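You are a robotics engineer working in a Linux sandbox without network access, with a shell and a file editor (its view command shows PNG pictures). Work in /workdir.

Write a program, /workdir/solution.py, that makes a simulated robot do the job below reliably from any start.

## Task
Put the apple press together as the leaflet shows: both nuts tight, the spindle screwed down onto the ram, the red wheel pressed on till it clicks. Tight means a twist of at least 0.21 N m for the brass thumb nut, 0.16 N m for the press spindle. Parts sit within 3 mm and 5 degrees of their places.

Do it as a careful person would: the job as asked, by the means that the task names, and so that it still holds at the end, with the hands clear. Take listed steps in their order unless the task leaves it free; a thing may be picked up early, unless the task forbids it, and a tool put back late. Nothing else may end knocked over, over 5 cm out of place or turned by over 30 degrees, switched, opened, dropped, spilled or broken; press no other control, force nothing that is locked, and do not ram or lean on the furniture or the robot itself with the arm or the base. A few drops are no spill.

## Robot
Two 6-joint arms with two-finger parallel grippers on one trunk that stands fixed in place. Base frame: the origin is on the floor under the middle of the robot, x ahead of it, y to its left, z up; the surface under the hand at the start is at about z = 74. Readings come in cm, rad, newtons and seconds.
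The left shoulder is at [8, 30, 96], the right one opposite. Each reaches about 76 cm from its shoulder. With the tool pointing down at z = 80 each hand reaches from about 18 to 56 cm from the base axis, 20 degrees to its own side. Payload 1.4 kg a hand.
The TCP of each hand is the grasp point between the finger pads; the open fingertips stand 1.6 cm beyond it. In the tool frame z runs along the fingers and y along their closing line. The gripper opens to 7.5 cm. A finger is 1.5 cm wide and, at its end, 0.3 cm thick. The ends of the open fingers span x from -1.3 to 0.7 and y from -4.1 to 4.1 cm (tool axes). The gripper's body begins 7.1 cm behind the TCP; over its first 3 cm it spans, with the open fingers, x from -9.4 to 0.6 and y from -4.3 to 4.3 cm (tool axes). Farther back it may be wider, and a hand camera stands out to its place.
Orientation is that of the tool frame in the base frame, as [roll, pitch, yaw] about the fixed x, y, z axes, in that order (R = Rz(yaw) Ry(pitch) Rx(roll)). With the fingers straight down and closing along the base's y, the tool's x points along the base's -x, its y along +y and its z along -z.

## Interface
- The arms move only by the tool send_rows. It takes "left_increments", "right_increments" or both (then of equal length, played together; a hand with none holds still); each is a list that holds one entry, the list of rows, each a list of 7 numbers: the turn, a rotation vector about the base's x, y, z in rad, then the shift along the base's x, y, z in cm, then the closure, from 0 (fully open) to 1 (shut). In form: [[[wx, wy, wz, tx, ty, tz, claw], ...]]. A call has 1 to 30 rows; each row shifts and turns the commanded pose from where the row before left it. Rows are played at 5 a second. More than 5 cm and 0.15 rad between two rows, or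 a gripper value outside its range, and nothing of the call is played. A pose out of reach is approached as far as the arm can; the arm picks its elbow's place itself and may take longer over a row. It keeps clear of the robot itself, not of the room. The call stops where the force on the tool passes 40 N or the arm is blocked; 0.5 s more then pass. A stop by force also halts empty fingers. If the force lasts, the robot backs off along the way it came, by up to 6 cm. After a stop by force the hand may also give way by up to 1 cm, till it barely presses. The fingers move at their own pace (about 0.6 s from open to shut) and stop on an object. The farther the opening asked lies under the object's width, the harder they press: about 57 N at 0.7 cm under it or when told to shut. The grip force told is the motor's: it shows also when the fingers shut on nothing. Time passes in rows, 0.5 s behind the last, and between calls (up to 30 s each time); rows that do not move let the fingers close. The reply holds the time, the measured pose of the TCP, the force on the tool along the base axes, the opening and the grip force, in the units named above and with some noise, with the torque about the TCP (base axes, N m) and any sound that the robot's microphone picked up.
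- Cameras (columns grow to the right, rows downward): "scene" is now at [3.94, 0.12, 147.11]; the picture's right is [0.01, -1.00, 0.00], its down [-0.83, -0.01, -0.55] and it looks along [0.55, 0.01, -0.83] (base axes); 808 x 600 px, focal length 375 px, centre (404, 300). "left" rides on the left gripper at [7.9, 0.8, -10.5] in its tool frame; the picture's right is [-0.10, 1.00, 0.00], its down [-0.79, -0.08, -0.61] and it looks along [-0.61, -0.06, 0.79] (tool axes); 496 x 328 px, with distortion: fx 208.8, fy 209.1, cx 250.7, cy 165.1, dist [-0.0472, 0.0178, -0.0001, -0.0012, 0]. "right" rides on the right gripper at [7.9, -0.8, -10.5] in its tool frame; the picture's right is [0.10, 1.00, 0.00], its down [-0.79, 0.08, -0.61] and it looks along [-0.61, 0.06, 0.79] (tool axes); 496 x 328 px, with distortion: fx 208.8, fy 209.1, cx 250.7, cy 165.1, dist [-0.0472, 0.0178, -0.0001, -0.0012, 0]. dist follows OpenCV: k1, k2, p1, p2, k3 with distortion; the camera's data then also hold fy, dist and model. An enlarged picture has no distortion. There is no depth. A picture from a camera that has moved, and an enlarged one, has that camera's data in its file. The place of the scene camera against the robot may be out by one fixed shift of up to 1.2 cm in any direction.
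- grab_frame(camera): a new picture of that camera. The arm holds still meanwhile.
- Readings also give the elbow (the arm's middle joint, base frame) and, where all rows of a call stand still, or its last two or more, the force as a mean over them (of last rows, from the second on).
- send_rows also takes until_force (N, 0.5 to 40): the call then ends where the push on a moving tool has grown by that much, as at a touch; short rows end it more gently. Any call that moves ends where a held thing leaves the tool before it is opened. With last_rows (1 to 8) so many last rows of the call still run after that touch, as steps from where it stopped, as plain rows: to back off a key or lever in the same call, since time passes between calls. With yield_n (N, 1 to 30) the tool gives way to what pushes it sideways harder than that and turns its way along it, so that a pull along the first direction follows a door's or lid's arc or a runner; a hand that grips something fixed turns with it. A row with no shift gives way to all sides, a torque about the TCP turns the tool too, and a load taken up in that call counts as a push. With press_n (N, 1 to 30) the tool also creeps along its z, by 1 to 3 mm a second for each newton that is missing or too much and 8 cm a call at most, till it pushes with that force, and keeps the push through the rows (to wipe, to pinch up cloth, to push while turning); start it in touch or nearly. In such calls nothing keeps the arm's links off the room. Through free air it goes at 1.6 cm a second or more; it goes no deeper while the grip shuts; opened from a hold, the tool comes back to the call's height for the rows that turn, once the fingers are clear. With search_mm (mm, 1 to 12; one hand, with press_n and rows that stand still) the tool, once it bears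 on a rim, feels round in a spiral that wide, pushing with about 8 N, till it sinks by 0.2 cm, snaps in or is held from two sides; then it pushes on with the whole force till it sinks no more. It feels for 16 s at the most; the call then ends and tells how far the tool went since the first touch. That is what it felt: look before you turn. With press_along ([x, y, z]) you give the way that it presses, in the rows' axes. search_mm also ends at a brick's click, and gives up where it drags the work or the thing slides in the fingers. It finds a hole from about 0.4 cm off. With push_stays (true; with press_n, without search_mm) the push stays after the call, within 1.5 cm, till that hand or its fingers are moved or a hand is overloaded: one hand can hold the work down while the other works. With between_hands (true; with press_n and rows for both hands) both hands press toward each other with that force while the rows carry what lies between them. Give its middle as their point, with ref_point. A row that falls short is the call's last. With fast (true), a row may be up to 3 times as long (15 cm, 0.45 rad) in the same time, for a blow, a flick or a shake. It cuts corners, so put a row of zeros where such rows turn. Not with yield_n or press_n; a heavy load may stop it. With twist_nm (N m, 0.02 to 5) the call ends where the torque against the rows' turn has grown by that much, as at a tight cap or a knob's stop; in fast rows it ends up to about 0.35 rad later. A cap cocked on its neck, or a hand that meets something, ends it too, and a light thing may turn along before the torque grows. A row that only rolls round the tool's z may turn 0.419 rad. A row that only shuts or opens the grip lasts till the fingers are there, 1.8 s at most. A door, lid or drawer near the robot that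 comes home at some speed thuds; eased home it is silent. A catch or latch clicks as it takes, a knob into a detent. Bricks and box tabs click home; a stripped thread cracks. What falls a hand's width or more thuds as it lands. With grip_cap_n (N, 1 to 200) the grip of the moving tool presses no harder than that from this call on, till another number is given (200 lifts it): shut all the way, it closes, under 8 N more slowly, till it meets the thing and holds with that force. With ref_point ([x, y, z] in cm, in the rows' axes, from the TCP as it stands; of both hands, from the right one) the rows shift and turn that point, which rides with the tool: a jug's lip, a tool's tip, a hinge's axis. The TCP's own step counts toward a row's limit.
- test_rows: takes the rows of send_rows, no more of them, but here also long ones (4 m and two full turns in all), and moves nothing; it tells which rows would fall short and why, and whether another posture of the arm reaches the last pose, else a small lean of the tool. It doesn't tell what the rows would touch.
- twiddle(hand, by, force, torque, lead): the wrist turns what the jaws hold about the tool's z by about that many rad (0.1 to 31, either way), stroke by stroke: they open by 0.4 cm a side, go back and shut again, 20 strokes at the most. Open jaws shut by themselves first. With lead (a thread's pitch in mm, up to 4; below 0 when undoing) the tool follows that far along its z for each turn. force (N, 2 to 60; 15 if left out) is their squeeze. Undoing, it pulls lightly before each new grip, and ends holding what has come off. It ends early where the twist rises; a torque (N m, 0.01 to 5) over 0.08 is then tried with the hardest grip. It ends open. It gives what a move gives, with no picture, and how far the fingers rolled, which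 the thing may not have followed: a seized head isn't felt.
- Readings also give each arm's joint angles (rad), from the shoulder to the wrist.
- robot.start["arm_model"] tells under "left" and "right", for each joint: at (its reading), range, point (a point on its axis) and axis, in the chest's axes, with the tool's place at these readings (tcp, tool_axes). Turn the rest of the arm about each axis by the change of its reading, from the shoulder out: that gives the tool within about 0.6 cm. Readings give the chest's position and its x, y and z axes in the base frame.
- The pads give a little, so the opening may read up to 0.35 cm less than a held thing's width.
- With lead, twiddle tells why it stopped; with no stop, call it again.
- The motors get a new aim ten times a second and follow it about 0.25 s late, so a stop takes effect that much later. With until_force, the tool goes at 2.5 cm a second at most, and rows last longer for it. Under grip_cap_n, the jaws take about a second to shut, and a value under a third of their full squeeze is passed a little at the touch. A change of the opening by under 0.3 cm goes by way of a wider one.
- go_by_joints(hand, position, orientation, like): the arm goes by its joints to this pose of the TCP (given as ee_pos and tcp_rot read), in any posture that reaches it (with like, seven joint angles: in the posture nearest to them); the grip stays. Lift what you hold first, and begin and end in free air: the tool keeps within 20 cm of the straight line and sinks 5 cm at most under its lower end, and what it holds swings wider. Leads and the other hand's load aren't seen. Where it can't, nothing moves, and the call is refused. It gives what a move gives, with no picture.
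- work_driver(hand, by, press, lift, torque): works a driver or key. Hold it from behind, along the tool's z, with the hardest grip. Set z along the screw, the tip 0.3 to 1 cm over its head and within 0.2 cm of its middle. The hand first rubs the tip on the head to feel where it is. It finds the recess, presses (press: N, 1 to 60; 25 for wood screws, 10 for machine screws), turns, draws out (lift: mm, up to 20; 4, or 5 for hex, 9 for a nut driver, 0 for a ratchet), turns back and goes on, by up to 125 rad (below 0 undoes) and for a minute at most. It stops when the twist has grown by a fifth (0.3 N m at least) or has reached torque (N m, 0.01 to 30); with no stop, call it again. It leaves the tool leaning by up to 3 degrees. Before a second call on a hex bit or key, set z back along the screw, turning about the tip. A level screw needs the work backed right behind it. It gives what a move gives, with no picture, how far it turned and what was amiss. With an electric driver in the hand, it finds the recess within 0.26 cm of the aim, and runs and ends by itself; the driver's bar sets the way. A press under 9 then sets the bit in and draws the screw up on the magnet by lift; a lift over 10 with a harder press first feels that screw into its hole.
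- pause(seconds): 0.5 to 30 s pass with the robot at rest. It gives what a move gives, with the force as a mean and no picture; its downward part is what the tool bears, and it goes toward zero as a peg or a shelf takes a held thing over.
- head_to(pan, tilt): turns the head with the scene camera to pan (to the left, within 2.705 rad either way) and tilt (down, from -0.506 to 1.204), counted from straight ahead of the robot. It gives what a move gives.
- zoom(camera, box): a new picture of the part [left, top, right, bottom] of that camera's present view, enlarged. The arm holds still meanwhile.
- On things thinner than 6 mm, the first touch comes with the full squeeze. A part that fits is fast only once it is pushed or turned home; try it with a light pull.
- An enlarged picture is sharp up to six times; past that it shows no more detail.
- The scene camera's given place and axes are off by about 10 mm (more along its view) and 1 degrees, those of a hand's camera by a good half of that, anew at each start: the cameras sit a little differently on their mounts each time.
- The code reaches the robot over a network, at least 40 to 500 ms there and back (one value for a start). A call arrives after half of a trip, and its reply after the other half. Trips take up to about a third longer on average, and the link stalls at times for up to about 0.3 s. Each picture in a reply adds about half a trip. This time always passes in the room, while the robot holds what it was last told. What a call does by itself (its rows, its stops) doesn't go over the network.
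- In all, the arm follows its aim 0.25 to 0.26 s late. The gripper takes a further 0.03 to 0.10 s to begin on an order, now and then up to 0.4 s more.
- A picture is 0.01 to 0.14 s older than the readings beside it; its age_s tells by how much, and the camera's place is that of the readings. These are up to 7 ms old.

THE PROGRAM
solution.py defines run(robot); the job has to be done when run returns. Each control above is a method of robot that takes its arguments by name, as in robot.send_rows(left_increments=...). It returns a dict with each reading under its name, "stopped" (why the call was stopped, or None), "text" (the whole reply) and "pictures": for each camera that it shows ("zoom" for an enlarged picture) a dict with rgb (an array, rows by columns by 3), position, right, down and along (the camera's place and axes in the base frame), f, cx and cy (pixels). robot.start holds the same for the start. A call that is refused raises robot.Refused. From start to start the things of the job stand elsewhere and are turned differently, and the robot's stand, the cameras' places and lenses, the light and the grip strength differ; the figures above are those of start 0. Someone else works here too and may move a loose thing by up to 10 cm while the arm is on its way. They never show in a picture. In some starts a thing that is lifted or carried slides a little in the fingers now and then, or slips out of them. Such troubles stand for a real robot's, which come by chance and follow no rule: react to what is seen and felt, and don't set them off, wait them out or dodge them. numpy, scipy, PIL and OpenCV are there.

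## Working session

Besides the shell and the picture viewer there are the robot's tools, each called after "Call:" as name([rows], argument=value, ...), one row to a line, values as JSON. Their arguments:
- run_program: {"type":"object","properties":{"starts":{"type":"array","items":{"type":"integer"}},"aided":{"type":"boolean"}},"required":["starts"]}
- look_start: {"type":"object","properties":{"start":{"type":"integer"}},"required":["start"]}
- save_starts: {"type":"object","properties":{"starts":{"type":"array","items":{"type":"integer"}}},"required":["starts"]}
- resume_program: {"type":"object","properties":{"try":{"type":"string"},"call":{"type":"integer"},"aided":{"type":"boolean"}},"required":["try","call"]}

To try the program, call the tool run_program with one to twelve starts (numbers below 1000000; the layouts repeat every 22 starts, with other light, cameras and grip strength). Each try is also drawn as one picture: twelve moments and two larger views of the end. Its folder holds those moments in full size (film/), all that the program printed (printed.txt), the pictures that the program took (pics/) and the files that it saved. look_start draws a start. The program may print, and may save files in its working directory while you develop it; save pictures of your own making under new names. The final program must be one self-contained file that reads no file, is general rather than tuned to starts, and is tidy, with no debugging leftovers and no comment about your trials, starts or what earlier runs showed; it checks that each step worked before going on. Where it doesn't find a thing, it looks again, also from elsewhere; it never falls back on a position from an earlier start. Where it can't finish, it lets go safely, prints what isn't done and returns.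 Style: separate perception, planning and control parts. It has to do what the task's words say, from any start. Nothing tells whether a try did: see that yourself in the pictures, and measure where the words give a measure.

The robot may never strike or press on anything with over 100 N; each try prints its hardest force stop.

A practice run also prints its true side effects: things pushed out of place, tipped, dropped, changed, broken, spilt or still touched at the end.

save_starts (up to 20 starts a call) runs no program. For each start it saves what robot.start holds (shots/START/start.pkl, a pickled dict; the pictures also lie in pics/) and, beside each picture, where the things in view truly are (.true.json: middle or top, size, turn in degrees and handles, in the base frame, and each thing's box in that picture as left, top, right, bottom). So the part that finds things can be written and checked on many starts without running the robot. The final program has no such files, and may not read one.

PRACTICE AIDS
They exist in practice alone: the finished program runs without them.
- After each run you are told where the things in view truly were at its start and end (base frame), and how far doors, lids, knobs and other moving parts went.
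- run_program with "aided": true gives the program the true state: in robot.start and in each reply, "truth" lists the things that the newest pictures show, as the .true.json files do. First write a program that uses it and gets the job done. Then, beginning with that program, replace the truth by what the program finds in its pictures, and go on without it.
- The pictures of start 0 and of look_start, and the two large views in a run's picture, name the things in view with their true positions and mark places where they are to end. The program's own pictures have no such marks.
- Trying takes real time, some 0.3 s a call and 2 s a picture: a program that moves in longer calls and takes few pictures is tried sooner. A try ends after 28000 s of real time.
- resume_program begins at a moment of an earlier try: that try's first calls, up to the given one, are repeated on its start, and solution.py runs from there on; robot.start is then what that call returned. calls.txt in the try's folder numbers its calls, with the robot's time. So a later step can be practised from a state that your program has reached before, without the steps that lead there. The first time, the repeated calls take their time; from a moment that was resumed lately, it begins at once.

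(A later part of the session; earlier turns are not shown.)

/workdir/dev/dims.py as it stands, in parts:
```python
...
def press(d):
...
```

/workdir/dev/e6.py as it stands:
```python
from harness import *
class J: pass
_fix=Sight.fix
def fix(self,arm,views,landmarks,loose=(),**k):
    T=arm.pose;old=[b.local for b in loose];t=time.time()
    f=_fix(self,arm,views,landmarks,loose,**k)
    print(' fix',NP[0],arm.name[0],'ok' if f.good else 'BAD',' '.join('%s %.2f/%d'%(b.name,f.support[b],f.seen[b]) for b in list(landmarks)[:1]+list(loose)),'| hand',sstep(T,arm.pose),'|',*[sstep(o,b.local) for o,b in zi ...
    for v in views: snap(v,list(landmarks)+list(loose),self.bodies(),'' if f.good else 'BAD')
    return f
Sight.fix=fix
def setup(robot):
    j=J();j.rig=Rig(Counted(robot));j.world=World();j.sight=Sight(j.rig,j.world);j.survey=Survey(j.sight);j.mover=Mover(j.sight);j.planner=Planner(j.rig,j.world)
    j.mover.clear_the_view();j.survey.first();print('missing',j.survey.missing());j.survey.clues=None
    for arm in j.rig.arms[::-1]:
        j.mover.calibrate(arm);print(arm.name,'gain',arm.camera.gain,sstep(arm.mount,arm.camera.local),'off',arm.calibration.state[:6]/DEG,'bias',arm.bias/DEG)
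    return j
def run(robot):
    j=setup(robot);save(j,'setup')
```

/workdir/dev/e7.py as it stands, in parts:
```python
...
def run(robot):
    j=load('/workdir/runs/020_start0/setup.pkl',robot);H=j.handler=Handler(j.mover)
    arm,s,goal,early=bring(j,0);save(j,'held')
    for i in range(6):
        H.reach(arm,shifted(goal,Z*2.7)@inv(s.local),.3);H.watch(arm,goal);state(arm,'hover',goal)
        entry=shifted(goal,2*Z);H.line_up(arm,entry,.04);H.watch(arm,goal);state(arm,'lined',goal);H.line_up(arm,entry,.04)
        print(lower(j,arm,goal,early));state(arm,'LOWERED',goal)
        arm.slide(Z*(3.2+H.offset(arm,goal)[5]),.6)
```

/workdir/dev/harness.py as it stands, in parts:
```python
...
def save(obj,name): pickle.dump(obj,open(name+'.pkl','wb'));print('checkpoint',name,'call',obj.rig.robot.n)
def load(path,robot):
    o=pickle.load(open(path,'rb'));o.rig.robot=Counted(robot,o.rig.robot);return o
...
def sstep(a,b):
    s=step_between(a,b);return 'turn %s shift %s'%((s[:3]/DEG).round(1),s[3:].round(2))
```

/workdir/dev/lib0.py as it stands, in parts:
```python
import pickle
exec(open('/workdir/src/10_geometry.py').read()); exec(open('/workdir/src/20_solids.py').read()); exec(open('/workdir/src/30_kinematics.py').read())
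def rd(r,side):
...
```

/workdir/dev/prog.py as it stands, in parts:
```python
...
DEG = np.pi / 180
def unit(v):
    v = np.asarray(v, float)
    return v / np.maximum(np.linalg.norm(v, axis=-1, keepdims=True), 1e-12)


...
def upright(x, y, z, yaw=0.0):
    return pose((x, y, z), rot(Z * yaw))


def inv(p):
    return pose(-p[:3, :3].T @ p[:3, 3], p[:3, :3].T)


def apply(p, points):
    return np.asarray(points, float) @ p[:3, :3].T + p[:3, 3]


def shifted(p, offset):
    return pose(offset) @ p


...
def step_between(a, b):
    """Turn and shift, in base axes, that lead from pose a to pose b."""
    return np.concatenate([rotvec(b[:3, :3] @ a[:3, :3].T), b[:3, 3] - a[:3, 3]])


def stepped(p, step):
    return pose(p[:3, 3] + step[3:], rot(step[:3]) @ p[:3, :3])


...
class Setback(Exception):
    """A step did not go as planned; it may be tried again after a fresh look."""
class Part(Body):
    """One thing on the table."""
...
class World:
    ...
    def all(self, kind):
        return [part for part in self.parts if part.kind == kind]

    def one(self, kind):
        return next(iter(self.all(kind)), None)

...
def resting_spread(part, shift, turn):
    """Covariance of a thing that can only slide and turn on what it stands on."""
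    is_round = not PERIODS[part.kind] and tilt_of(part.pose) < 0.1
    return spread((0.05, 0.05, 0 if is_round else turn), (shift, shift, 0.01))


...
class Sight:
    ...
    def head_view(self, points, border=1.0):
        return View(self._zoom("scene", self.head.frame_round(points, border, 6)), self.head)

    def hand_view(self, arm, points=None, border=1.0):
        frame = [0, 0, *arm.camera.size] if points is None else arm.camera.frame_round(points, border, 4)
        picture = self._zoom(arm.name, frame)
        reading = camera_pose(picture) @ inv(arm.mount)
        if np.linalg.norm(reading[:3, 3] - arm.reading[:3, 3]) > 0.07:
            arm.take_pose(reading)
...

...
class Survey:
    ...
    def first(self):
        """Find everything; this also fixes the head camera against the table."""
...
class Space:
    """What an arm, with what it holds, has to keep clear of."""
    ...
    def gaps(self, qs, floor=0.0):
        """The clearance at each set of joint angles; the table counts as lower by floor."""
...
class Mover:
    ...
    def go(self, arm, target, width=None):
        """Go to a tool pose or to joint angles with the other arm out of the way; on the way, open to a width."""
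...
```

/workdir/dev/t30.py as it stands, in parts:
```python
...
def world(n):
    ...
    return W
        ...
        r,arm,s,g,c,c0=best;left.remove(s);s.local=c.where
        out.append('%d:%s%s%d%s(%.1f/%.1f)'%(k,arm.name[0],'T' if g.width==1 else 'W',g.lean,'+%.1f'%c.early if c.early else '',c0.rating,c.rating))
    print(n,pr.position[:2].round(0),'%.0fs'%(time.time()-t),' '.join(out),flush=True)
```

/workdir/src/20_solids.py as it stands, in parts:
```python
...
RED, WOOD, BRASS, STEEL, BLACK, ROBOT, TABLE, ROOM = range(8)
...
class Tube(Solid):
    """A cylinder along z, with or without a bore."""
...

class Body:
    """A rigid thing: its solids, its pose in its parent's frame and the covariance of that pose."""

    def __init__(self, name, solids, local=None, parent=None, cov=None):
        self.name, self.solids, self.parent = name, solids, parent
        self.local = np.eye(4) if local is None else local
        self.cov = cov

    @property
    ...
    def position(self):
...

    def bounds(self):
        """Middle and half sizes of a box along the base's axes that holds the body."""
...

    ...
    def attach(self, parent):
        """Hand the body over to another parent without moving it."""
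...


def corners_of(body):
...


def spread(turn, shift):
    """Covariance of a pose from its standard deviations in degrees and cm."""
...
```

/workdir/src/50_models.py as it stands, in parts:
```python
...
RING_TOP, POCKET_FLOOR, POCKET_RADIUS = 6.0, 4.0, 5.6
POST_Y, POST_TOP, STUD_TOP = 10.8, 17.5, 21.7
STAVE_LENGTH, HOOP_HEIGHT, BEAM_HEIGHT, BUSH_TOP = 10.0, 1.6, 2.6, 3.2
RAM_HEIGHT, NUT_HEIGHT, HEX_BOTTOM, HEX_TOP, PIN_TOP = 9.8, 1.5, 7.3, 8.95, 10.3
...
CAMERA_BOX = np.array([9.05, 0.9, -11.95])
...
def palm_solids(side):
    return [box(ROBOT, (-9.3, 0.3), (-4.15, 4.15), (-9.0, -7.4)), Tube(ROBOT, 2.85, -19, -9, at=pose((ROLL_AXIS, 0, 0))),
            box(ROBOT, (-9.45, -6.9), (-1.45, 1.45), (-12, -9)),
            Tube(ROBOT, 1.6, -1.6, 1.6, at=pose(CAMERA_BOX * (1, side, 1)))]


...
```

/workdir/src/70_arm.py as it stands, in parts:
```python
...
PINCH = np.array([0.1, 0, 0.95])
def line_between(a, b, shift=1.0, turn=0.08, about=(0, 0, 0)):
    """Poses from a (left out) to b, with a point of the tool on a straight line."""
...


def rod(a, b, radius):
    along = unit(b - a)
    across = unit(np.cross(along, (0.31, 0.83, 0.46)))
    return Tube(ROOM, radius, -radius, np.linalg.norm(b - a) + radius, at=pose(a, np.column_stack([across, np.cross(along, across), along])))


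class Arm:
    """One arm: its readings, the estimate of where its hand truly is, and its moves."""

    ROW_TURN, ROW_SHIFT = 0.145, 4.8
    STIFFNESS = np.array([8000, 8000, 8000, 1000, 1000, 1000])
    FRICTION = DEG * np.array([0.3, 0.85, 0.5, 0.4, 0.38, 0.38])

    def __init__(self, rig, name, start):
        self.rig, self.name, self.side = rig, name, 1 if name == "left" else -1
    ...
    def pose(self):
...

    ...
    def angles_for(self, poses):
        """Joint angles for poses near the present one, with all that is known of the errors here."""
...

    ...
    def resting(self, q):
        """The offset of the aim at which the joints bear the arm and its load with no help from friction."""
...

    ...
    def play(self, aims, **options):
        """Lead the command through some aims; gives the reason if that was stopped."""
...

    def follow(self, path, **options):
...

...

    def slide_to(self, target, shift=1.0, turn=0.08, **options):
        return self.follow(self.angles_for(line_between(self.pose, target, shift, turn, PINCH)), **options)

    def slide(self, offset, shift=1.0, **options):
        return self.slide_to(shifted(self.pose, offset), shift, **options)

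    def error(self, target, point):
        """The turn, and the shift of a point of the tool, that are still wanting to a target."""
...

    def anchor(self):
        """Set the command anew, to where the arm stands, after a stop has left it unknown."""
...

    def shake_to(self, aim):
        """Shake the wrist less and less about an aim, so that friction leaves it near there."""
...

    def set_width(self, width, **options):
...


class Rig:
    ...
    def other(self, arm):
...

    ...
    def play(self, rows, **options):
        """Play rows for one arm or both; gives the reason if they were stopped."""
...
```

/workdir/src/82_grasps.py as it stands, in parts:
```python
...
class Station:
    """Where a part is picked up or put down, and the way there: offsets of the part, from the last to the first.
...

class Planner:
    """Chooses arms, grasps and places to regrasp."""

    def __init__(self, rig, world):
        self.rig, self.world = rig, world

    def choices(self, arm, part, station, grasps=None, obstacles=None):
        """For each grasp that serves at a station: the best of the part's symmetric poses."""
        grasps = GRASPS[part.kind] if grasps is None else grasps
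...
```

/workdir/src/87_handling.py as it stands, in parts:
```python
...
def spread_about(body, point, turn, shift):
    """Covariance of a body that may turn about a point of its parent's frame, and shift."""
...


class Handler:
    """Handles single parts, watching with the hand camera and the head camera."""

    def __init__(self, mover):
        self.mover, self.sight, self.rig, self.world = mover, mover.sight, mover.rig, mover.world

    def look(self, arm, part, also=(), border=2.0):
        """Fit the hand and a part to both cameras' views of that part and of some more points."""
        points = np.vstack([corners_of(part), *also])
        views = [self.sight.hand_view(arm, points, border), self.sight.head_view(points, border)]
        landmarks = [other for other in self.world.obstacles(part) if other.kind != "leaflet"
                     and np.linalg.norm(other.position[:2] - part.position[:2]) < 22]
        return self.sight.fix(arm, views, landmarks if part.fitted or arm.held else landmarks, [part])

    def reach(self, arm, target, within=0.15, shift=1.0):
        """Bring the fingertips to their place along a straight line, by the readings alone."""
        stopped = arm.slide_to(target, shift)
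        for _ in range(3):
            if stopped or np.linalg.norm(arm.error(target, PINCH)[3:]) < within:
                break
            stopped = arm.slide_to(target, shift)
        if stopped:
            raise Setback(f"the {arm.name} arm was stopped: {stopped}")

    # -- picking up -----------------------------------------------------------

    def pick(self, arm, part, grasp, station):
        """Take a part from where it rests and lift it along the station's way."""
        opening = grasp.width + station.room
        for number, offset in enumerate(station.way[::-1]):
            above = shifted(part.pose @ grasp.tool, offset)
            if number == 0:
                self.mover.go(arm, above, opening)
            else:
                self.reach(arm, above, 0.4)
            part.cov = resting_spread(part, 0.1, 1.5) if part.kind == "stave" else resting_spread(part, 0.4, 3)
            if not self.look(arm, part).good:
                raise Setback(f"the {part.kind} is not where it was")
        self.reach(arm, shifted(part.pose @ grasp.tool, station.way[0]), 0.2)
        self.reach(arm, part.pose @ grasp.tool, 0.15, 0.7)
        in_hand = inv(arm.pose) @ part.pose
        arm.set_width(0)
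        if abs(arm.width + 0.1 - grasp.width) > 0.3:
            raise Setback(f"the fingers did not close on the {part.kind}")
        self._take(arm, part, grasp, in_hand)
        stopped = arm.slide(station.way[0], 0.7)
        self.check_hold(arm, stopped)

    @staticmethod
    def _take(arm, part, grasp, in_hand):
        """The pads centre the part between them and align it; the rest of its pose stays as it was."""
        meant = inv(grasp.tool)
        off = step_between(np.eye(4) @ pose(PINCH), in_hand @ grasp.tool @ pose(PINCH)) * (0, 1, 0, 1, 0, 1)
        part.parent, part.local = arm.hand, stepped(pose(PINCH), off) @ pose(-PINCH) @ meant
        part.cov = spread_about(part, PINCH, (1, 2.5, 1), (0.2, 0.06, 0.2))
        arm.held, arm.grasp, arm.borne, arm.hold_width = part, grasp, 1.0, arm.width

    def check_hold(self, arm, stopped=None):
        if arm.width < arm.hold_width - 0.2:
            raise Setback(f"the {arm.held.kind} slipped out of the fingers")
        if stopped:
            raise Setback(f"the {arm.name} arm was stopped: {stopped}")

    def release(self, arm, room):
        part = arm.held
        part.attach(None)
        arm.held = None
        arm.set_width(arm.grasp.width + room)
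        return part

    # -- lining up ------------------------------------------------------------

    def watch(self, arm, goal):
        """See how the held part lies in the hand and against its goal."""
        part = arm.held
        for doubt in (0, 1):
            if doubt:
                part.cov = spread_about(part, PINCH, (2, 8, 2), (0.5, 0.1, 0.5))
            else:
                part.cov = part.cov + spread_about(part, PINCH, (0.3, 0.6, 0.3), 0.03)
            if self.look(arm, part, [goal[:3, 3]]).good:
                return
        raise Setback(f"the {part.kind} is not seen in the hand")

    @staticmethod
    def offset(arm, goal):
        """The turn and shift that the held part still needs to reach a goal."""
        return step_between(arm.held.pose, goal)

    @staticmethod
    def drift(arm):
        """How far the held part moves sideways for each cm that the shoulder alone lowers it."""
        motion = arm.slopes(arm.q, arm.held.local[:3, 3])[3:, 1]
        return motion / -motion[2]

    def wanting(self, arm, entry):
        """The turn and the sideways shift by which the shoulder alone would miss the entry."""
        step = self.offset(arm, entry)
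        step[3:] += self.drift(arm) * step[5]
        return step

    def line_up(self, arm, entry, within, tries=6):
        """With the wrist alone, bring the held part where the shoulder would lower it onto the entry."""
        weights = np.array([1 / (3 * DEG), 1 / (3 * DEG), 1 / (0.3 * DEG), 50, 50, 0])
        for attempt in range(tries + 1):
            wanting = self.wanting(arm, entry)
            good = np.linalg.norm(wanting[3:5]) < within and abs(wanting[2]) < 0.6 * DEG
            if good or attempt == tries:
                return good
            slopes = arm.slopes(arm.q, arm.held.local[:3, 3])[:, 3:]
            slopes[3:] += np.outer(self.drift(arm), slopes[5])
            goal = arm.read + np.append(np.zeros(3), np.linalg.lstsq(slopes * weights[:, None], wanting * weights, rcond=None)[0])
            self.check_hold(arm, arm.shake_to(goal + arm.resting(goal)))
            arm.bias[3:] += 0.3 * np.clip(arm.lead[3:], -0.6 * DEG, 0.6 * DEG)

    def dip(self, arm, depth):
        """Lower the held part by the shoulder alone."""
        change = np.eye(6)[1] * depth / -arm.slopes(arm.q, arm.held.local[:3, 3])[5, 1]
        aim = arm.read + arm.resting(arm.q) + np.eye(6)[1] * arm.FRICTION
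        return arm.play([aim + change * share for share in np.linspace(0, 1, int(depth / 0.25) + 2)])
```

Call:
resume_program(try="021_start0", call=52)

```text
start 0: the program ran to its end; ended at 380 s after 176 calls; force stops 0; side effects: press stave4 is still touched; picture: runs/027_start0/film.png
truly, at the start (base frame, cm): oak stave middle [34.3, 33.3, 79.6], turned -90.0 degrees; oak stave middle [34.3, 29.1, 79.6], turned -90.0 degrees; oak stave middle [34.3, 24.9, 79.6], turned -90.0 degrees; oak stave middle [34.3, 20.7, 79.6], turned -90.0 degrees; oak stave middle [39.5, 33.3, 79.6], turned -90.0 degrees; oak stave middle [39.5, 29.1, 79.6], turned -90.0 degrees; oak stave middle [39.5, 24.9, 79.6], turned -90.0 degrees; oak stave middle [39.5, 20.7, 79.6], turned -90.0 degrees; oak stave middle [44.7, 33.3, 79.6], turned -90.0 degrees; oak stave middle [44.7, 29.1, 79.6], turned -90.0 degrees; oak stave middle [44.7, 24.9, 79.6], turned -90.0 degrees; oak stave middle [44.7, 20.7, 79.6], turned -90.0 degrees; black hoop middle [58.7, 24.9, 74.8], turned 89.0 degrees; flanged hoop middle [63.2, -29.2, 74.8], turned 173.0 degrees; pressing ram middle [40.4, -19.7, 78.9], turned 99.0 degrees; cross beam middle [30.8, -25.8, 75.6], turned -90.0 degrees
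truly, at the end (base frame, cm): oak stave middle [34.3, 29.1, 79.6], turned -90.0 degrees; oak stave middle [34.3, 24.9, 79.6], turned -90.0 degrees; oak stave middle [56.7, 0.2, 85.2], turned -89.0 degrees; oak stave middle [39.5, 24.9, 79.6], turned -90.0 degrees; oak stave middle [39.5, 20.7, 79.6], turned -90.0 degrees; oak stave middle [44.7, 24.9, 79.6], turned -90.0 degrees; oak stave middle [44.7, 20.7, 79.6], turned -90.0 degrees; black hoop middle [58.7, 24.9, 74.8], turned 89.0 degrees; flanged hoop middle [63.2, -29.2, 74.8], turned 173.0 degrees; pressing ram middle [40.4, -19.7, 78.9], turned 99.0 degrees; cross beam middle [30.8, -25.8, 75.6], turned -90.0 degrees; brass thumb nut middle [49.2, -19.0, 74.8], turned 92.0 degrees; brass thumb nut middle [47.9, -35.8, 74.8], turned -45.0 degrees; press spindle middle [63.2, -6.2, 79.1], turned -5.0 degrees; red wheel middle [55.5, -47.3, 75.3], turned 129.0 degrees; leaflet middle [84.2, 6.1, 87.3], turned -95.0 degrees
0.3s
R IN  off [-0.11  0.04] yaw -0.1 h 0.73 -> depth 0.91 [-0.14 -0.05] tilt [-0.5 -0.5 -0.2] lead [-0.1  1.4 -0.3  0.8 -0.2 -0. ] bias [ 0.3  0.1 -0.1]
 fix 32 l ok press 0.94/1380 stave 0.91/98 | hand turn [-0.  0. -0.] shift [-0.02 -0.04 -0.  ] | turn [0.  0.1 0. ] shift [ 0.01 -0.   -0.01] 0.3s
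R IN  off [-0.11 -0.08] yaw 0.1 h 0.43 -> depth 1.10 [-0.09 -0.05] tilt [-0.3 -0.6  0. ] lead [ 0.   1.2 -0.3  1.   0.1  0.2] bias [ 0.4  0.1 -0.1]
 fix 34 l ok press 0.93/1383 stave 0.91/100 | hand turn [-0.1  0.1 -0.1] shift [-0.03 -0.06 -0.06] | turn [-0.1  0.   0.1] shift [0.   0.02 0.  ] 0.4s
R out off [0.21 0.02] yaw 0.0 h 0.42 -> depth 0.23 [ 0.2  -0.02] tilt [-0.  -0.4  0. ] lead [-0.   2.5 -0.8  0.9 -0.  -0. ] bias [ 0.4  0.1 -0. ]
 fix 36 l ok press 0.93/1345 stave 0.93/101 | hand turn [ 0. -0.  0.] shift [0.04 0.02 0.06] | turn [ 0.   0.  -0.1] shift [ 0.01 -0.02 -0.  ] 0.4s
R IN  off [-0.04  0.09] yaw 0.2 h 1.11 -> depth 0.59 [-0.14 -0.03] tilt [-0.5 -0.5 -0.1] lead [-0.1  1.9 -0.6  1.1 -0.3 -0. ] bias [ 0.4  0.1 -0. ]
 fix 38 l ok press 0.93/1359 stave 0.93/98 | hand turn [ 0. -0. -0.] shift [0.01 0.   0.01] | turn [-0.  0. -0.] shift [-0.  0.  0.] 0.4s
R IN  off [-0.03 -0.14] yaw 0.0 h 0.20 -> depth 0.69 [-0.1  -0.08] tilt [-0.2 -0.1 -0. ] lead [-0.1  1.7 -0.6  1.3  0.   0.1] bias [ 0.6  0.2 -0. ]
 fix 40 l ok press 0.93/1381 stave 0.92/99 | hand turn [0. 0. 0.] shift [ 0.01  0.01 -0.03] | turn [0.  0.  0.1] shift [0.   0.01 0.  ] 0.3s
R out off [0.14 0.07] yaw 0.4 h 0.34 -> depth 0.21 [0.18 0.03] tilt [ 0.1 -0.6  0.3] lead [-0.1  2.4 -0.7  0.7 -0.   0.1] bias [ 0.6  0.3 -0.1]
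 fix 42 l ok press 0.93/1355 stave 0.93/99 | hand turn [ 0.  0. -0.] shift [ 0.02 -0.01  0.  ] | turn [-0.  0. -0.] shift [-0.01 -0.   -0.  ] 0.3s
R out off [ 0.02 -0.13] yaw -0.1 h 0.31 -> depth 0.24 [ 0.05 -0.18] tilt [-0.1 -0.1 -0.2] lead [-0.   2.4 -0.6  0.7 -0.1  0.1] bias [ 0.8  0.3 -0.1]
 fix 44 l ok press 0.94/1339 stave 0.92/97 | hand turn [-0.1 -0.   0. ] shift [ 0.03 -0.03 -0.  ] | turn [-0.  0.  0.] shift [ 0.  0. -0.] 0.3s
R out off [ 0.22 -0.16] yaw -0.1 h -0.02 -> depth 0.18 [ 0.09 -0.08] tilt [ 0.3  0.1 -0.2] lead [ 0.   2.2 -0.3  0.8 -0.1  0. ] bias [ 0.8  0.2 -0. ]
 fix 46 l ok press 0.92/1352 stave 0.92/99 | hand turn [-0.   0.  -0.1] shift [-0.03 -0.12 -0.02] | turn [ 0.1 -0.1  0.1] shift [-0.    0.    0.01] 0.3s
R out off [0.18 0.21] yaw 0.3 h 0.15 -> depth 0.19 [0.14 0.18] tilt [ 0.3 -0.2  0.3] lead [-0.   2.3 -0.5  0.6 -0.1 -0. ] bias [ 0.8  0.3 -0.1]
```

```bash
cd /workdir && grep -v fix $(ls -d runs/* | tail -1)/printed.txt | sort -s -k2,2 | cut -c1-200
```

```text
R IN  off [-0.    0.08] yaw 0.1 h 0.10 -> depth 0.88 [-0.1   0.02] tilt [-0.3 -1.5 -0.1] lead [-0.   1.2  0.1  0.6 -0.3  0.1] bias [-0.1  0.   0. ]
R IN  off [ 0.11 -0.07] yaw 0.2 h 0.42 -> depth 0.90 [-0.07 -0.  ] tilt [-0.2 -1.   0.1] lead [-0.1  1.1  0.1  1.  -0.1 -0. ] bias [-0.2  0.  -0. ]
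R IN  off [-0.01  0.11] yaw 0.0 h 0.42 -> depth 0.96 [-0.05  0.04] tilt [-0.1 -1.2 -0.1] lead [-0.   1.2 -0.2  0.9 -0.2  0. ] bias [-0.1  0.  -0. ]
R IN  off [0.02 0.  ] yaw 0.0 h 0.39 -> depth 0.92 [-0.09  0.01] tilt [-0.3 -1.1 -0. ] lead [-0.   1.2 -0.   0.9 -0.1 -0. ] bias [-0.1  0.1  0. ]
R IN  off [0.25 0.02] yaw 0.1 h 0.29 -> depth 0.45 [-0.05  0.05] tilt [ 0.1 -0.4  0. ] lead [-0.   1.7 -0.3  1.3 -0.3 -0.2] bias [-0.1  0.  -0. ]
R IN  off [ 0.02 -0.11] yaw 0.0 h 0.60 -> depth 0.96 [-0.01 -0.06] tilt [-0.1 -0.6  0.1] lead [-0.1  1.3 -0.5  1.3  0.2  0. ] bias [-0.1  0.1 -0.1]
R IN  off [0.09 0.08] yaw 0.1 h 0.78 -> depth 0.72 [-0.13 -0.03] tilt [-0.6 -0.6 -0.3] lead [ 0.   1.3 -0.   0.9 -0.5 -0. ] bias [-0.1  0.1 -0.1]
R IN  off [-0.17 -0.07] yaw 0.1 h 0.54 -> depth 1.06 [-0.11 -0.11] tilt [-0.7 -0.7  0.1] lead [ 0.1  1.3 -0.4  1.   0.   0.1] bias [ 0.1  0.  -0.2]
R IN  off [ 0.19 -0.12] yaw -0.1 h 0.37 -> depth 0.40 [-0.08  0.05] tilt [-0.   0.  -0.1] lead [-0.1  1.7 -0.3  1.3 -0.   0. ] bias [ 0.1  0.  -0.2]
R IN  off [-0.09  0.06] yaw 0.1 h 0.44 -> depth 0.88 [-0.12 -0.01] tilt [-0.2 -0.2 -0. ] lead [ 0.   1.5 -0.6  1.2 -0.2 -0. ] bias [ 0.2  0.  -0.1]
R IN  off [-0.01  0.  ] yaw -0.0 h 0.57 -> depth 0.81 [-0.07  0.03] tilt [-0.5 -0.5 -0. ] lead [-0.   1.5 -0.4  1.1  0.   0. ] bias [ 0.3  0.1 -0.1]
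R IN  off [-0.11  0.04] yaw -0.1 h 0.73 -> depth 0.91 [-0.14 -0.05] tilt [-0.5 -0.5 -0.2] lead [-0.1  1.4 -0.3  0.8 -0.2 -0. ] bias [ 0.3  0.1 -0.1]
R IN  off [-0.11 -0.08] yaw 0.1 h 0.43 -> depth 1.10 [-0.09 -0.05] tilt [-0.3 -0.6  0. ] lead [ 0.   1.2 -0.3  1.   0.1  0.2] bias [ 0.4  0.1 -0.1]
R IN  off [-0.04  0.09] yaw 0.2 h 1.11 -> depth 0.59 [-0.14 -0.03] tilt [-0.5 -0.5 -0.1] lead [-0.1  1.9 -0.6  1.1 -0.3 -0. ] bias [ 0.4  0.1 -0. ]
R IN  off [-0.03 -0.14] yaw 0.0 h 0.20 -> depth 0.69 [-0.1  -0.08] tilt [-0.2 -0.1 -0. ] lead [-0.1  1.7 -0.6  1.3  0.   0.1] bias [ 0.6  0.2 -0. ]
R out off [-0.21  0.19] yaw 0.2 h 0.65 -> depth 0.19 [-0.39  0.3 ] tilt [ 0.2 -0.2  0.2] lead [ 0.   2.  -0.1  0.6 -0.   0.1] bias [-0.1  0.1 -0.1]
R out off [-0.08  0.24] yaw 0.0 h 1.02 -> depth 0.20 [-0.29  0.31] tilt [ 0.2 -0.2 -0. ] lead [-0.   2.2 -0.4  1.  -0.2 -0. ] bias [ 0.1  0.  -0.2]
R out off [0.16 0.09] yaw 0.1 h 0.47 -> depth 0.14 [0.11 0.11] tilt [-0.3 -0.5  0.1] lead [-0.   2.2 -0.3  0.5 -0.   0.1] bias [ 0.3  0.1 -0.2]
R out off [ 0.16 -0.13] yaw -0.1 h 0.49 -> depth 0.14 [ 0.11 -0.13] tilt [-0.4 -0.5 -0.1] lead [ 0.1  2.2 -0.3  0.5 -0.1 -0. ] bias [ 0.3  0.1 -0.1]
R out off [0.21 0.02] yaw 0.0 h 0.42 -> depth 0.23 [ 0.2  -0.02] tilt [-0.  -0.4  0. ] lead [-0.   2.5 -0.8  0.9 -0.  -0. ] bias [ 0.4  0.1 -0. ]
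R out off [0.14 0.07] yaw 0.4 h 0.34 -> depth 0.21 [0.18 0.03] tilt [ 0.1 -0.6  0.3] lead [-0.1  2.4 -0.7  0.7 -0.   0.1] bias [ 0.6  0.3 -0.1]
R out off [ 0.02 -0.13] yaw -0.1 h 0.31 -> depth 0.24 [ 0.05 -0.18] tilt [-0.1 -0.1 -0.2] lead [-0.   2.4 -0.6  0.7 -0.1  0.1] bias [ 0.8  0.3 -0.1]
R out off [ 0.22 -0.16] yaw -0.1 h -0.02 -> depth 0.18 [ 0.09 -0.08] tilt [ 0.3  0.1 -0.2] lead [ 0.   2.2 -0.3  0.8 -0.1  0. ] bias [ 0.8  0.2 -0. ]
R out off [0.18 0.21] yaw 0.3 h 0.15 -> depth 0.19 [0.14 0.18] tilt [ 0.3 -0.2  0.3] lead [-0.   2.3 -0.5  0.6 -0.1 -0. ] bias [ 0.8  0.3 -0.1]
```

```bash
cd /workdir && python3 - <<'EOF'
p='/workdir/src/50_models.py';s=open(p).read()
s=s.replace('''            Tube(ROBOT, 1.6, -1.6, 1.6, at=pose(CAMERA_BOX * (1, side, 1)))]''','''            Tube(ROBOT, 1.6, -1.6, 1.6, at=pose(CAMERA_BOX * (1, side, 1))),
            rod(np.array([-1, 0.2 * side, -12]), CAMERA_BOX * (1, side, 1), 0.7)]''')
open(p,'w').write(s)
p='/workdir/src/70_arm.py';s=open(p).read()
a=s.index('def rod(');b=s.index('class Arm:')
s=s[:a]+s[b:]
s=s.replace('''    def slide_to(self, target, shift=1.0, turn=0.08, **options):
        return self.follow(self.angles_for(line_between(self.pose, target, shift, turn, PINCH)), **options)

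    def slide(self, offset, shift=1.0, **options):
        return self.slide_to(shifted(self.pose, offset), shift, **options)
''','''    def slide_to(self, target, shift=1.0):
        return self.follow(self.angles_for(line_between(self.pose, target, shift, about=PINCH)))

    def slide(self, offset, shift=1.0):
        return self.slide_to(shifted(self.pose, offset), shift)

    def relax(self):
        """Take all push out of the joints."""
        return self.play([self.read + self.resting(self.read)])
''')
open(p,'w').write(s)
p='/workdir/src/20_solids.py';s=open(p).read()
s=s.replace('''class Body:''','''def rod(a, b, radius):
    """A round bar of unknown colour from a to b."""
    along = unit(b - a)
    across = unit(np.cross(along, (0.31, 0.83, 0.46)))
    at = pose(a, np.column_stack([across, np.cross(along, across), along]))
    return Tube(ROOM, radius, -radius, np.linalg.norm(b - a) + radius, at=at)


class Body:''')
open(p,'w').write(s)

p='/workdir/src/82_grasps.py';s=open(p).read()
s+='''
    def direct(self, parts, station):
        """The best way to take one of some like parts to a station in one go, or None."""
        best = None
        for arm in self.rig.arms:
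            nearest = sorted(parts, key=lambda part: np.linalg.norm(part.position[:2] - arm.chain.origin[:2]))
            puts = self.choices(arm, nearest[0], station)
            for part in nearest[:5] if puts else ():
                source = source_of(part)
                for grasp, get in self.choices(arm, part, source, list(puts)).items():
                    move = Transfer(arm, part, grasp, source, get, station, puts[grasp])
                    if best is None or move.rating > best.rating:
                        best = move
        return best

    def stave_order(self, seats, staves):
        """The order in which to fill the pockets: the one that can best be filled last is taken out first."""
        others = self.world.obstacles(*staves)
        usable = {arm: list(self.choices(arm, staves[0], source_of(staves[0]), obstacles=others)) or None for arm in self.rig.arms}
        stand_ins = {seat: Part("stave", seat.where) for seat in seats}

        def ease(seat):
            obstacles = others + [part for other, part in stand_ins.items() if other is not seat]
            return max((choice.rating + grasp.merit for arm in self.rig.arms
                        for grasp, choice in self.choices(arm, staves[0], seat, usable[arm], obstacles).items()), default=-9)

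        order = []
        while stand_ins:
            order.insert(0, max(stand_ins, key=ease))
            del stand_ins[order[0]]
        return order
'''
s=s.replace('''class Planner:''','''class Transfer:
    """One arm takes a part from where it is to a station."""

    def __init__(self, arm, part, grasp, source, get, station, put):
        self.arm, self.part, self.grasp = arm, part, grasp
        self.source, self.get, self.station, self.put = source, get, station, put
        self.rating = grasp.merit + get.rating + put.rating


def source_of(part):
    if part.kind == "stave":
        return Station(part.pose, [5 * Z], 1.2)
    return Station(part.pose, [4 * Z, 11 * Z] if part.bounds()[1][2] < 3 else [4 * Z], 1.6)


class Planner:''')
open(p,'w').write(s)

p='/workdir/src/87_handling.py';s=open(p).read()
a=s.index('class Handler:')
s=s[:a]+'''class Handler:
    """Handles single parts, watching with the hand camera and the head camera."""

    def __init__(self, mover):
        self.mover, self.sight, self.rig, self.world = mover, mover.sight, mover.rig, mover.world

    def look(self, arm, part, also=(), border=2.0):
        """Fit the hand and a part to both cameras' views of that part and of some more points."""
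        points = np.vstack([corners_of(part), *also])
        views = [self.sight.hand_view(arm, points, border), self.sight.head_view(points, border)]
        landmarks = [other for other in self.world.obstacles(part) if other.kind != "leaflet"
                     and np.linalg.norm(other.position[:2] - part.position[:2]) < 22]
        return self.sight.fix(arm, views, landmarks, [part]).good

    def check(self, arm, stopped=None):
        if arm.held is not None and arm.width < arm.hold_width - 0.25:
            raise Setback(f"the {arm.held.kind} slipped out of the fingers")
        if stopped:
            raise Setback(f"the {arm.name} arm was stopped: {stopped}")

    def reach(self, arm, target, within=0.15, shift=1.0):
        """Bring the fingertips to their place along a straight line, by the readings alone."""
        for _ in range(4):
            wanting = arm.error(target, PINCH)
            if np.linalg.norm(wanting[3:]) < within and np.linalg.norm(wanting[:3]) < 1.2 * DEG:
                break
            self.check(arm, arm.slide_to(target, shift))

    # -- picking up and letting go --------------------------------------------

    def pick(self, move):
        """Take a part from where it rests and lift it."""
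        arm, part, grasp, way = move.arm, move.part, move.grasp, move.source.way
        part.local = move.get.where
        self.mover.go(arm, shifted(part.pose @ grasp.tool, way[-1]), grasp.width + move.source.room)
        arm.anchor()
        for offset in way[::-1]:
            self.reach(arm, shifted(part.pose @ grasp.tool, offset), 0.8, 2.0)
            part.cov = resting_spread(part, 0.1, 1.5) if part.kind == "stave" else resting_spread(part, 0.4, 3)
            if not self.look(arm, part):
                raise Setback(f"the {part.kind} is not where it was")
        self.reach(arm, shifted(part.pose @ grasp.tool, way[0]), 0.3)
        self.reach(arm, part.pose @ grasp.tool, 0.17, 0.7)
        in_hand = inv(arm.pose) @ part.pose
        arm.set_width(0)
        if abs(arm.width + 0.1 - grasp.width) > 0.3:
            raise Setback(f"the fingers did not close on the {part.kind}")
        self._take(arm, part, grasp, in_hand)
        self.check(arm, arm.slide(way[0], 0.7))

    @staticmethod
    def _take(arm, part, grasp, in_hand):
        """The pads centre the part between them and align it; the rest of its pose stays as it was."""
        off = step_between(pose(PINCH), in_hand @ grasp.tool @ pose(PINCH)) * (0, 1, 0, 1, 0, 1)
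        part.parent, part.local = arm.hand, stepped(pose(PINCH), off) @ pose(-PINCH) @ inv(grasp.tool)
        part.cov = spread_about(part, PINCH, (1, 2.5, 1), (0.2, 0.06, 0.2))
        arm.held, arm.grasp, arm.borne, arm.hold_width = part, grasp, 1.0, arm.width

    def release(self, arm, rise):
        """Let go, opening as far as there is room, and rise clear."""
        part = arm.held
        part.attach(None)
        arm.held = None
        arm.relax()
        way_up = arm.angles_for(np.array([shifted(arm.pose, Z * height) for height in (0, rise / 2)]))
        rooms = [room for room in (2.4, 1.6, 1.1, 0.7)
                 if Space(arm, self.world.obstacles(part), arm.grasp.width + room).gaps(way_up, 1).min() > 0.2]
        arm.set_width(arm.grasp.width + max(rooms, default=0.45))
        self.check(arm, arm.slide(rise * Z, 0.8))

    # -- lining up and fitting ------------------------------------------------

    def watch(self, arm, goal):
        """See how the held part lies in the hand and against its goal."""
        part = arm.held
        self.check(arm)
        for cov in (part.cov + spread_about(part, PINCH, (0.3, 0.7, 0.3), 0.04), spread_about(part, PINCH, (2, 8, 2), (0.5, 0.1, 0.5))):
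            part.cov = cov
            if self.look(arm, part, [goal[:3, 3]]):
                return
        raise Setback(f"the {part.kind} is not seen in the hand")

    @staticmethod
    def offset(arm, goal):
        """The turn and shift that the held part still needs to reach a goal."""
        return step_between(arm.held.pose, goal)

    def bring(self, arm, where, within=0.3, shift=1.0):
        self.reach(arm, where @ inv(arm.held.local), within, shift)

    def carry(self, move):
        """Carry the held part along a station's way, looking at each point of it."""
        arm, goal = move.arm, move.put.where
        self.mover.go(arm, shifted(goal, move.station.way[-1]) @ inv(move.part.local))
        for offset in move.station.way[:0:-1]:
            self.bring(arm, shifted(goal, offset), 0.6)
            self.watch(arm, shifted(goal, move.station.way[0]))

    @staticmethod
    def drift(arm):
        """How the held part moves for each cm that the shoulder alone lowers it."""
        motion = arm.slopes(arm.q, arm.held.local[:3, 3])[3:, 1]
        return motion / -motion[2]

    def wanting(self, arm, entry):
        """The turn and the sideways shift by which the shoulder alone would miss the entry."""
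        step = self.offset(arm, entry)
        step[3:] += self.drift(arm) * step[5]
        return step

    def line_up(self, arm, entry, within, tries=5):
        """With the wrist alone, bring the held part where the shoulder would lower it onto the entry.

        Gives the number of corrections made.
        """
        weights = np.array([1 / (3 * DEG), 1 / (3 * DEG), 1 / (0.3 * DEG), 50, 50, 0])
        trim = np.zeros(6)
        for attempt in range(tries):
            wanting = self.wanting(arm, entry)
            if np.linalg.norm(wanting[3:5]) < within and abs(wanting[2]) < 0.6 * DEG:
                return attempt
            slopes = arm.slopes(arm.q, arm.held.local[:3, 3])[:, 3:]
            slopes[3:] += np.outer(self.drift(arm), slopes[5])
            goal = arm.read + np.append(np.zeros(3), np.linalg.lstsq(slopes * weights[:, None], wanting * weights, rcond=None)[0])
            self.check(arm, arm.shake_to(goal + arm.resting(goal) + trim))
            trim[3:] += (goal - arm.read)[3:] / (attempt + 1.5)
        return tries

    def hover(self, arm, entry, within, height=0.8):
        """Hold the part just above an entry, lined up with it as the cameras tell."""
        for _ in range(3):
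            self.bring(arm, shifted(entry, -height * self.drift(arm)), 0.3)
            self.watch(arm, entry)
            wanting = self.wanting(arm, entry)
            if np.linalg.norm(wanting[3:5]) < 0.4 and np.linalg.norm(wanting[:3]) < 2 * DEG and self.offset(arm, entry)[5] < -0.3:
                break
        if self.line_up(arm, entry, within):
            self.watch(arm, entry)
            self.line_up(arm, entry, within)

    def dip(self, arm, depth):
        """Lower the held part by the shoulder alone."""
        shoulder = np.eye(6)[1]
        change = shoulder * depth / -arm.slopes(arm.q, arm.held.local[:3, 3])[5, 1]
        aim = arm.read + arm.resting(arm.q) + shoulder * arm.FRICTION
        self.check(arm, arm.play([aim + change * share for share in np.linspace(0, 1, int(depth / 0.3) + 2)]))

    def enter(self, arm, entry, within):
        """Get the held part started in its seat, trying again where it lands on the rim."""
        for _ in range(7):
            self.hover(arm, entry, within)
            print('   before dip',self.wanting(arm,entry)[3:5],self.offset(arm,entry)[:3]/DEG,'h %.2f'%-self.offset(arm,entry)[5])
            self.dip(arm, 1.6 - self.offset(arm, entry)[5])
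            print('   after dip',self.offset(arm,entry)[3:],self.offset(arm,entry)[:3]/DEG)
            if self.offset(arm, entry)[5] > 0.45:
                return
        raise Setback(f"the {arm.held.kind} does not go into its place")

    def lower(self, arm, where):
        """Lower a part that has entered its seat."""
        for beyond in (0.3, 1.2, 2.4):
            self.check(arm, arm.slide_to(shifted(where, -beyond * Z) @ inv(arm.held.local), 0.5))
            print('   lowered',self.offset(arm,where)[3:],self.offset(arm,where)[:3]/DEG)
            if self.offset(arm, where)[5] > -0.25:
                return
'''
open(p,'w').write(s)
EOF
cat > src/84_seats.py <<'EOF'


# =============================================================================
# Planning: where each part belongs
# =============================================================================

class Seat(Station):
    """A part's place in the press, which it enters at some depth above, within some tolerance sideways."""

    def __init__(self, kind, where, depth, within, way=None, room=0.8, early=((0.0, 0.0),)):
        super().__init__(where, [(depth + 0.8) * Z] + (way or [(depth + 2.5) * Z]), room, early)
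        self.kind, self.depth, self.within = kind, depth, within
        self.part = None


def stave_seats(press):
    seats = []
    for number in range(12):
        where = press.pose @ upright(0, 0, 0, number * 30 * DEG) @ pose((POCKET_RADIUS, 0, POCKET_FLOOR))
        way = [1.2 * where[:3, 0] + height * Z for height in (3.4, 11.5)]
        seats.append(Seat("stave", where, RING_TOP - POCKET_FLOOR, 0.07, way, 0.4, ((0, 0), (0.7, 0.15), (1.2, 0.4), (1.5, 0.8))))
    return seats


def other_seats(press):
    def at(height, y=0.0, yaw=0.0):
        return press.pose @ upright(0, y, height, yaw)

    stave_top = POCKET_FLOOR + STAVE_LENGTH
    ram_top = RING_TOP + RAM_HEIGHT
    return [Seat("black hoop", at(RING_TOP), stave_top - RING_TOP, 0.07, early=((0, 0), (0.7, 0.2), (1.5, 0.5), (2.5, 1.0))),
            Seat("flanged hoop", at(stave_top - 1.4), 1.4, 0.07),
            Seat("ram", at(RING_TOP), stave_top + 0.2 - RING_TOP, 0.1, early=((0, 0), (0.6, 0.4))),
            Seat("beam", at(POST_TOP, yaw=90 * DEG), STUD_TOP - POST_TOP, 0.06, early=((0, 0), (0.6, 0.3), (1.2, 0.7))),
            *[Seat("nut", at(POST_TOP + BEAM_HEIGHT, side * POST_Y), STUD_TOP - POST_TOP - BEAM_HEIGHT, 0.06) for side in (-1, 1)],
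            Seat("spindle", at(ram_top), POST_TOP + BUSH_TOP - ram_top, 0.08),
            Seat("wheel", at(ram_top + HEX_TOP), PIN_TOP - HEX_TOP, 0.06)]
EOF
python3 build.py
cat > dev/e10.py <<'EOF'
from e6 import *
def tell(m):
    g=m.grasp;print('PLAN',m.part.kind,m.arm.name,'w',g.width,'lean',g.lean,'pinch',apply(g.tool,PINCH).round(1),'early',m.put.early,'%.1f/%.1f'%(m.get.rating,m.put.rating),'call',m.arm.rig.robot.n)
def fit(j,m):
    H=j.handler;arm,seat,goal,part=m.arm,m.station,m.put.where,m.part
    H.pick(m);H.carry(m);H.enter(arm,shifted(goal,seat.depth*Z),seat.within)
    H.lower(arm,shifted(goal,m.put.early*Z));H.release(arm,5 if part.kind=='stave' else 4)
    part.local=goal;part.cov=spread((1.5,1.5,1),(.08,.08,.6));ok=H.look(arm,part);print('RESULT',ok,sstep(goal,part.pose));part.fitted=True
def run(robot):
    j=load('/workdir/runs/020_start0/setup.pkl',robot);j.handler=Handler(j.mover);W=j.world
    for a in j.rig.arms: a.hand.solids=palm_solids(a.side)
    seats=stave_seats(W.one('press'));order=j.planner.stave_order(seats,W.all('stave'));print([seats.index(s) for s in order])
    for seat in order:
        m=j.planner.direct([s for s in W.all('stave') if not s.fitted],seat);tell(m);fit(j,m);save(j,'st%d'%order.index(seat))
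EOF
sed -i 's/from e8/from e10/' solution.py
python3 - <<'EOF'
p='/workdir/dev/harness.py';s=open(p).read()
s+='''
import builtins
_log=[None]
def _print(*a,**k):
    if os.getcwd().startswith('/workdir/runs'):
        with open('log.txt','a') as f: builtins.print(*a,file=f)
    else: builtins.print(*a,**k)
print=_print;prog.print=_print
'''
open(p,'w').write(s)
EOF
```

```text
(no output)
```

Call:
resume_program(try="020_start0", call=38)

```text
start 0: the program crashed; ended at 529 s after 259 calls; force stops 0; side effects: press stave10 is still touched; picture: runs/028_start0/film.png
truly, at the start (base frame, cm): oak stave middle [34.3, 33.3, 79.6], turned -90.0 degrees; oak stave middle [34.3, 29.1, 79.6], turned -90.0 degrees; oak stave middle [34.3, 24.9, 79.6], turned -90.0 degrees; oak stave middle [34.3, 20.7, 79.6], turned -90.0 degrees; oak stave middle [39.5, 33.3, 79.6], turned -90.0 degrees; oak stave middle [39.5, 29.1, 79.6], turned -90.0 degrees; oak stave middle [39.5, 24.9, 79.6], turned -90.0 degrees; oak stave middle [39.5, 20.7, 79.6], turned -90.0 degrees; oak stave middle [44.7, 33.3, 79.6], turned -90.0 degrees; oak stave middle [44.7, 29.1, 79.6], turned -90.0 degrees; oak stave middle [44.7, 24.9, 79.6], turned -90.0 degrees; oak stave middle [44.7, 20.7, 79.6], turned -90.0 degrees; black hoop middle [58.7, 24.9, 74.8], turned 89.0 degrees; flanged hoop middle [63.2, -29.2, 74.8], turned 173.0 degrees; pressing ram middle [40.4, -19.7, 78.9], turned 99.0 degrees; cross beam middle [30.8, -25.8, 75.6], turned -90.0 degrees
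truly, at the end (base frame, cm): oak stave middle [34.3, 33.3, 79.6], turned -90.0 degrees; oak stave middle [34.3, 29.1, 79.6], turned -90.0 degrees; oak stave middle [34.3, 24.9, 79.6], turned -90.0 degrees; oak stave middle [34.3, 20.7, 79.6], turned -90.0 degrees; oak stave middle [56.8, -2.8, 83.0], turned -120.0 degrees; oak stave middle [57.6, 0.0, 83.0], turned -90.0 degrees; oak stave middle [54.8, 4.9, 83.0], turned -32.0 degrees; oak stave middle [56.8, 2.8, 83.0], turned -60.0 degrees; oak stave middle [54.9, -4.9, 84.8], turned -146.0 degrees; oak stave middle [44.7, 24.9, 79.6], turned -90.0 degrees; oak stave middle [44.7, 20.7, 79.6], turned -90.0 degrees; black hoop middle [58.7, 24.9, 74.8], turned 89.0 degrees; flanged hoop middle [63.2, -29.2, 74.8], turned 173.0 degrees; pressing ram middle [40.4, -19.7, 78.9], turned 99.0 degrees; cross beam middle [30.8, -25.8, 75.6], turned -90.0 degrees; brass thumb nut middle [49.2, -19.0, 74.8], turned 92.0 degrees
Traceback (most recent call last):
  File "/workdir/dev/e10.py", line 14, in run
    m=j.planner.direct([s for s in W.all('stave') if not s.fitted],seat);tell(m);fit(j,m);save(j,'st%d'%order.index(seat))
                                                                                 ~~~^^^^^
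  File "/workdir/dev/e10.py", line 6, in fit
    H.pick(m);H.carry(m);H.enter(arm,shifted(goal,seat.depth*Z),seat.within)
                         ~~~~~~~^^^^^^^^^^^^^^^^^^^^^^^^^^^^^^^^^^^^^^^^^^^^
  File "/workdir/dev/prog.py", line 2038, in enter
    raise Setback(f"the {arm.held.kind} does not go into its place")
prog.Setback: the stave does not go into its place
```

```bash
cd /workdir; grep -v "fix.* ok\|checkpoint" $(ls -d runs/* | tail -1)/log.txt | cut -c1-200
```

```text
[0, 11, 1, 2, 10, 9, 8, 7, 6, 3, 4, 5]
PLAN stave left w 2.4 lean -50 pinch [0.  0.  8.9] early 0 -0.2/-0.0 call 38
   before dip [-0.06  0.02] [ 0.34 -0.43 -0.28] h 0.65
   after dip [-0.16  0.08  0.39] [-0.04 -0.95 -0.35]
   before dip [-0.05 -0.02] [-0.06 -0.34 -0.07] h 0.62
   after dip [-0.14  0.01  1.04] [-0.63 -1.11 -0.19]
   lowered [-0.15 -0.02  0.03] [-0.04 -0.09 -0.13]
RESULT True turn [-0.1  0.8  0.2] shift [ 0.06  0.01 -0.15]
PLAN stave left w 2.4 lean -50 pinch [0.  0.  9.8] early 1.2 -0.1/-0.8 call 84
   before dip [-0.   -0.03] [-0.   -0.24  0.04] h 0.34
   after dip [-0.04  0.02  0.93] [-0.4  -0.99  0.03]
   lowered [-0.14 -0.06  0.59] [ 0.02  0.07 -0.19]
RESULT True turn [-0.   0.2 -1.2] shift [ 0.03 -0.03 -0.14]
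PLAN stave right w 2.4 lean -60 pinch [0.  0.  9.8] early 1.2 -0.3/-0.7 call 112
   before dip [0.04 0.01] [-0.51  0.4   0.1 ] h 0.45
   after dip [-0.14 -0.1   0.88] [-0.26  0.04  0.02]
   lowered [-0.1  -0.12  0.11] [-0.19  0.14 -0.07]
RESULT True turn [-0.1  0.1  1.5] shift [ 0.02 -0.02 -0.08]
PLAN stave left w 1.0 lean -30 pinch [ 0.  -0.6  8.2] early 0 -0.2/-1.4 call 153
   before dip [-0.01 -0.01] [ 0.06 -0.18  0.02] h 0.87
   after dip [ 0.03 -0.07  0.18] [-0.71 -1.47  0.  ]
   before dip [-0.04 -0.  ] [0.02 0.22 0.01] h 1.35
   after dip [-0.09 -0.02  1.08] [-1.05 -1.78  0.  ]
   lowered [-0.14  0.    0.06] [ 0.07  0.3  -0.08]
RESULT True turn [0.2 0.1 0.5] shift [ 0.01  0.05 -0.13]
PLAN stave left w 2.4 lean -50 pinch [0.  0.  9.8] early 1.2 -0.2/-0.8 call 200
   before dip [0.04 0.02] [ 0.29 -0.53  0.  ] h 0.52
   after dip [-0.04  0.08  0.27] [ 0.02 -0.98  0.05]
   before dip [ 0.07 -0.01] [ 0.18 -0.51  0.31] h 0.53
   after dip [0.01 0.05 0.31] [-0.11 -1.09  0.51]
   before dip [-0.02  0.05] [-0.04  0.05  0.17] h 0.81
   after dip [0.04 0.09 0.26] [-0.52 -0.84  0.22]
   before dip [0.01 0.06] [ 0.08 -0.57  0.5 ] h 0.31
   after dip [0.   0.09 0.25] [-0.08 -0.97  0.51]
   before dip [0.04 0.02] [-0.01 -0.57  0.09] h 0.47
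   after dip [-0.    0.09  0.29] [-0.21 -1.14  0.13]
   before dip [ 0.05 -0.03] [-0.06 -0.85 -0.17] h 0.34
   after dip [-0.04  0.05  0.26] [-0.2  -1.18 -0.13]
   before dip [0.   0.05] [ 0.   -0.69 -0.1 ] h 0.60
   after dip [-0.04  0.02  0.16] [-0.37 -1.22 -0.21]
```

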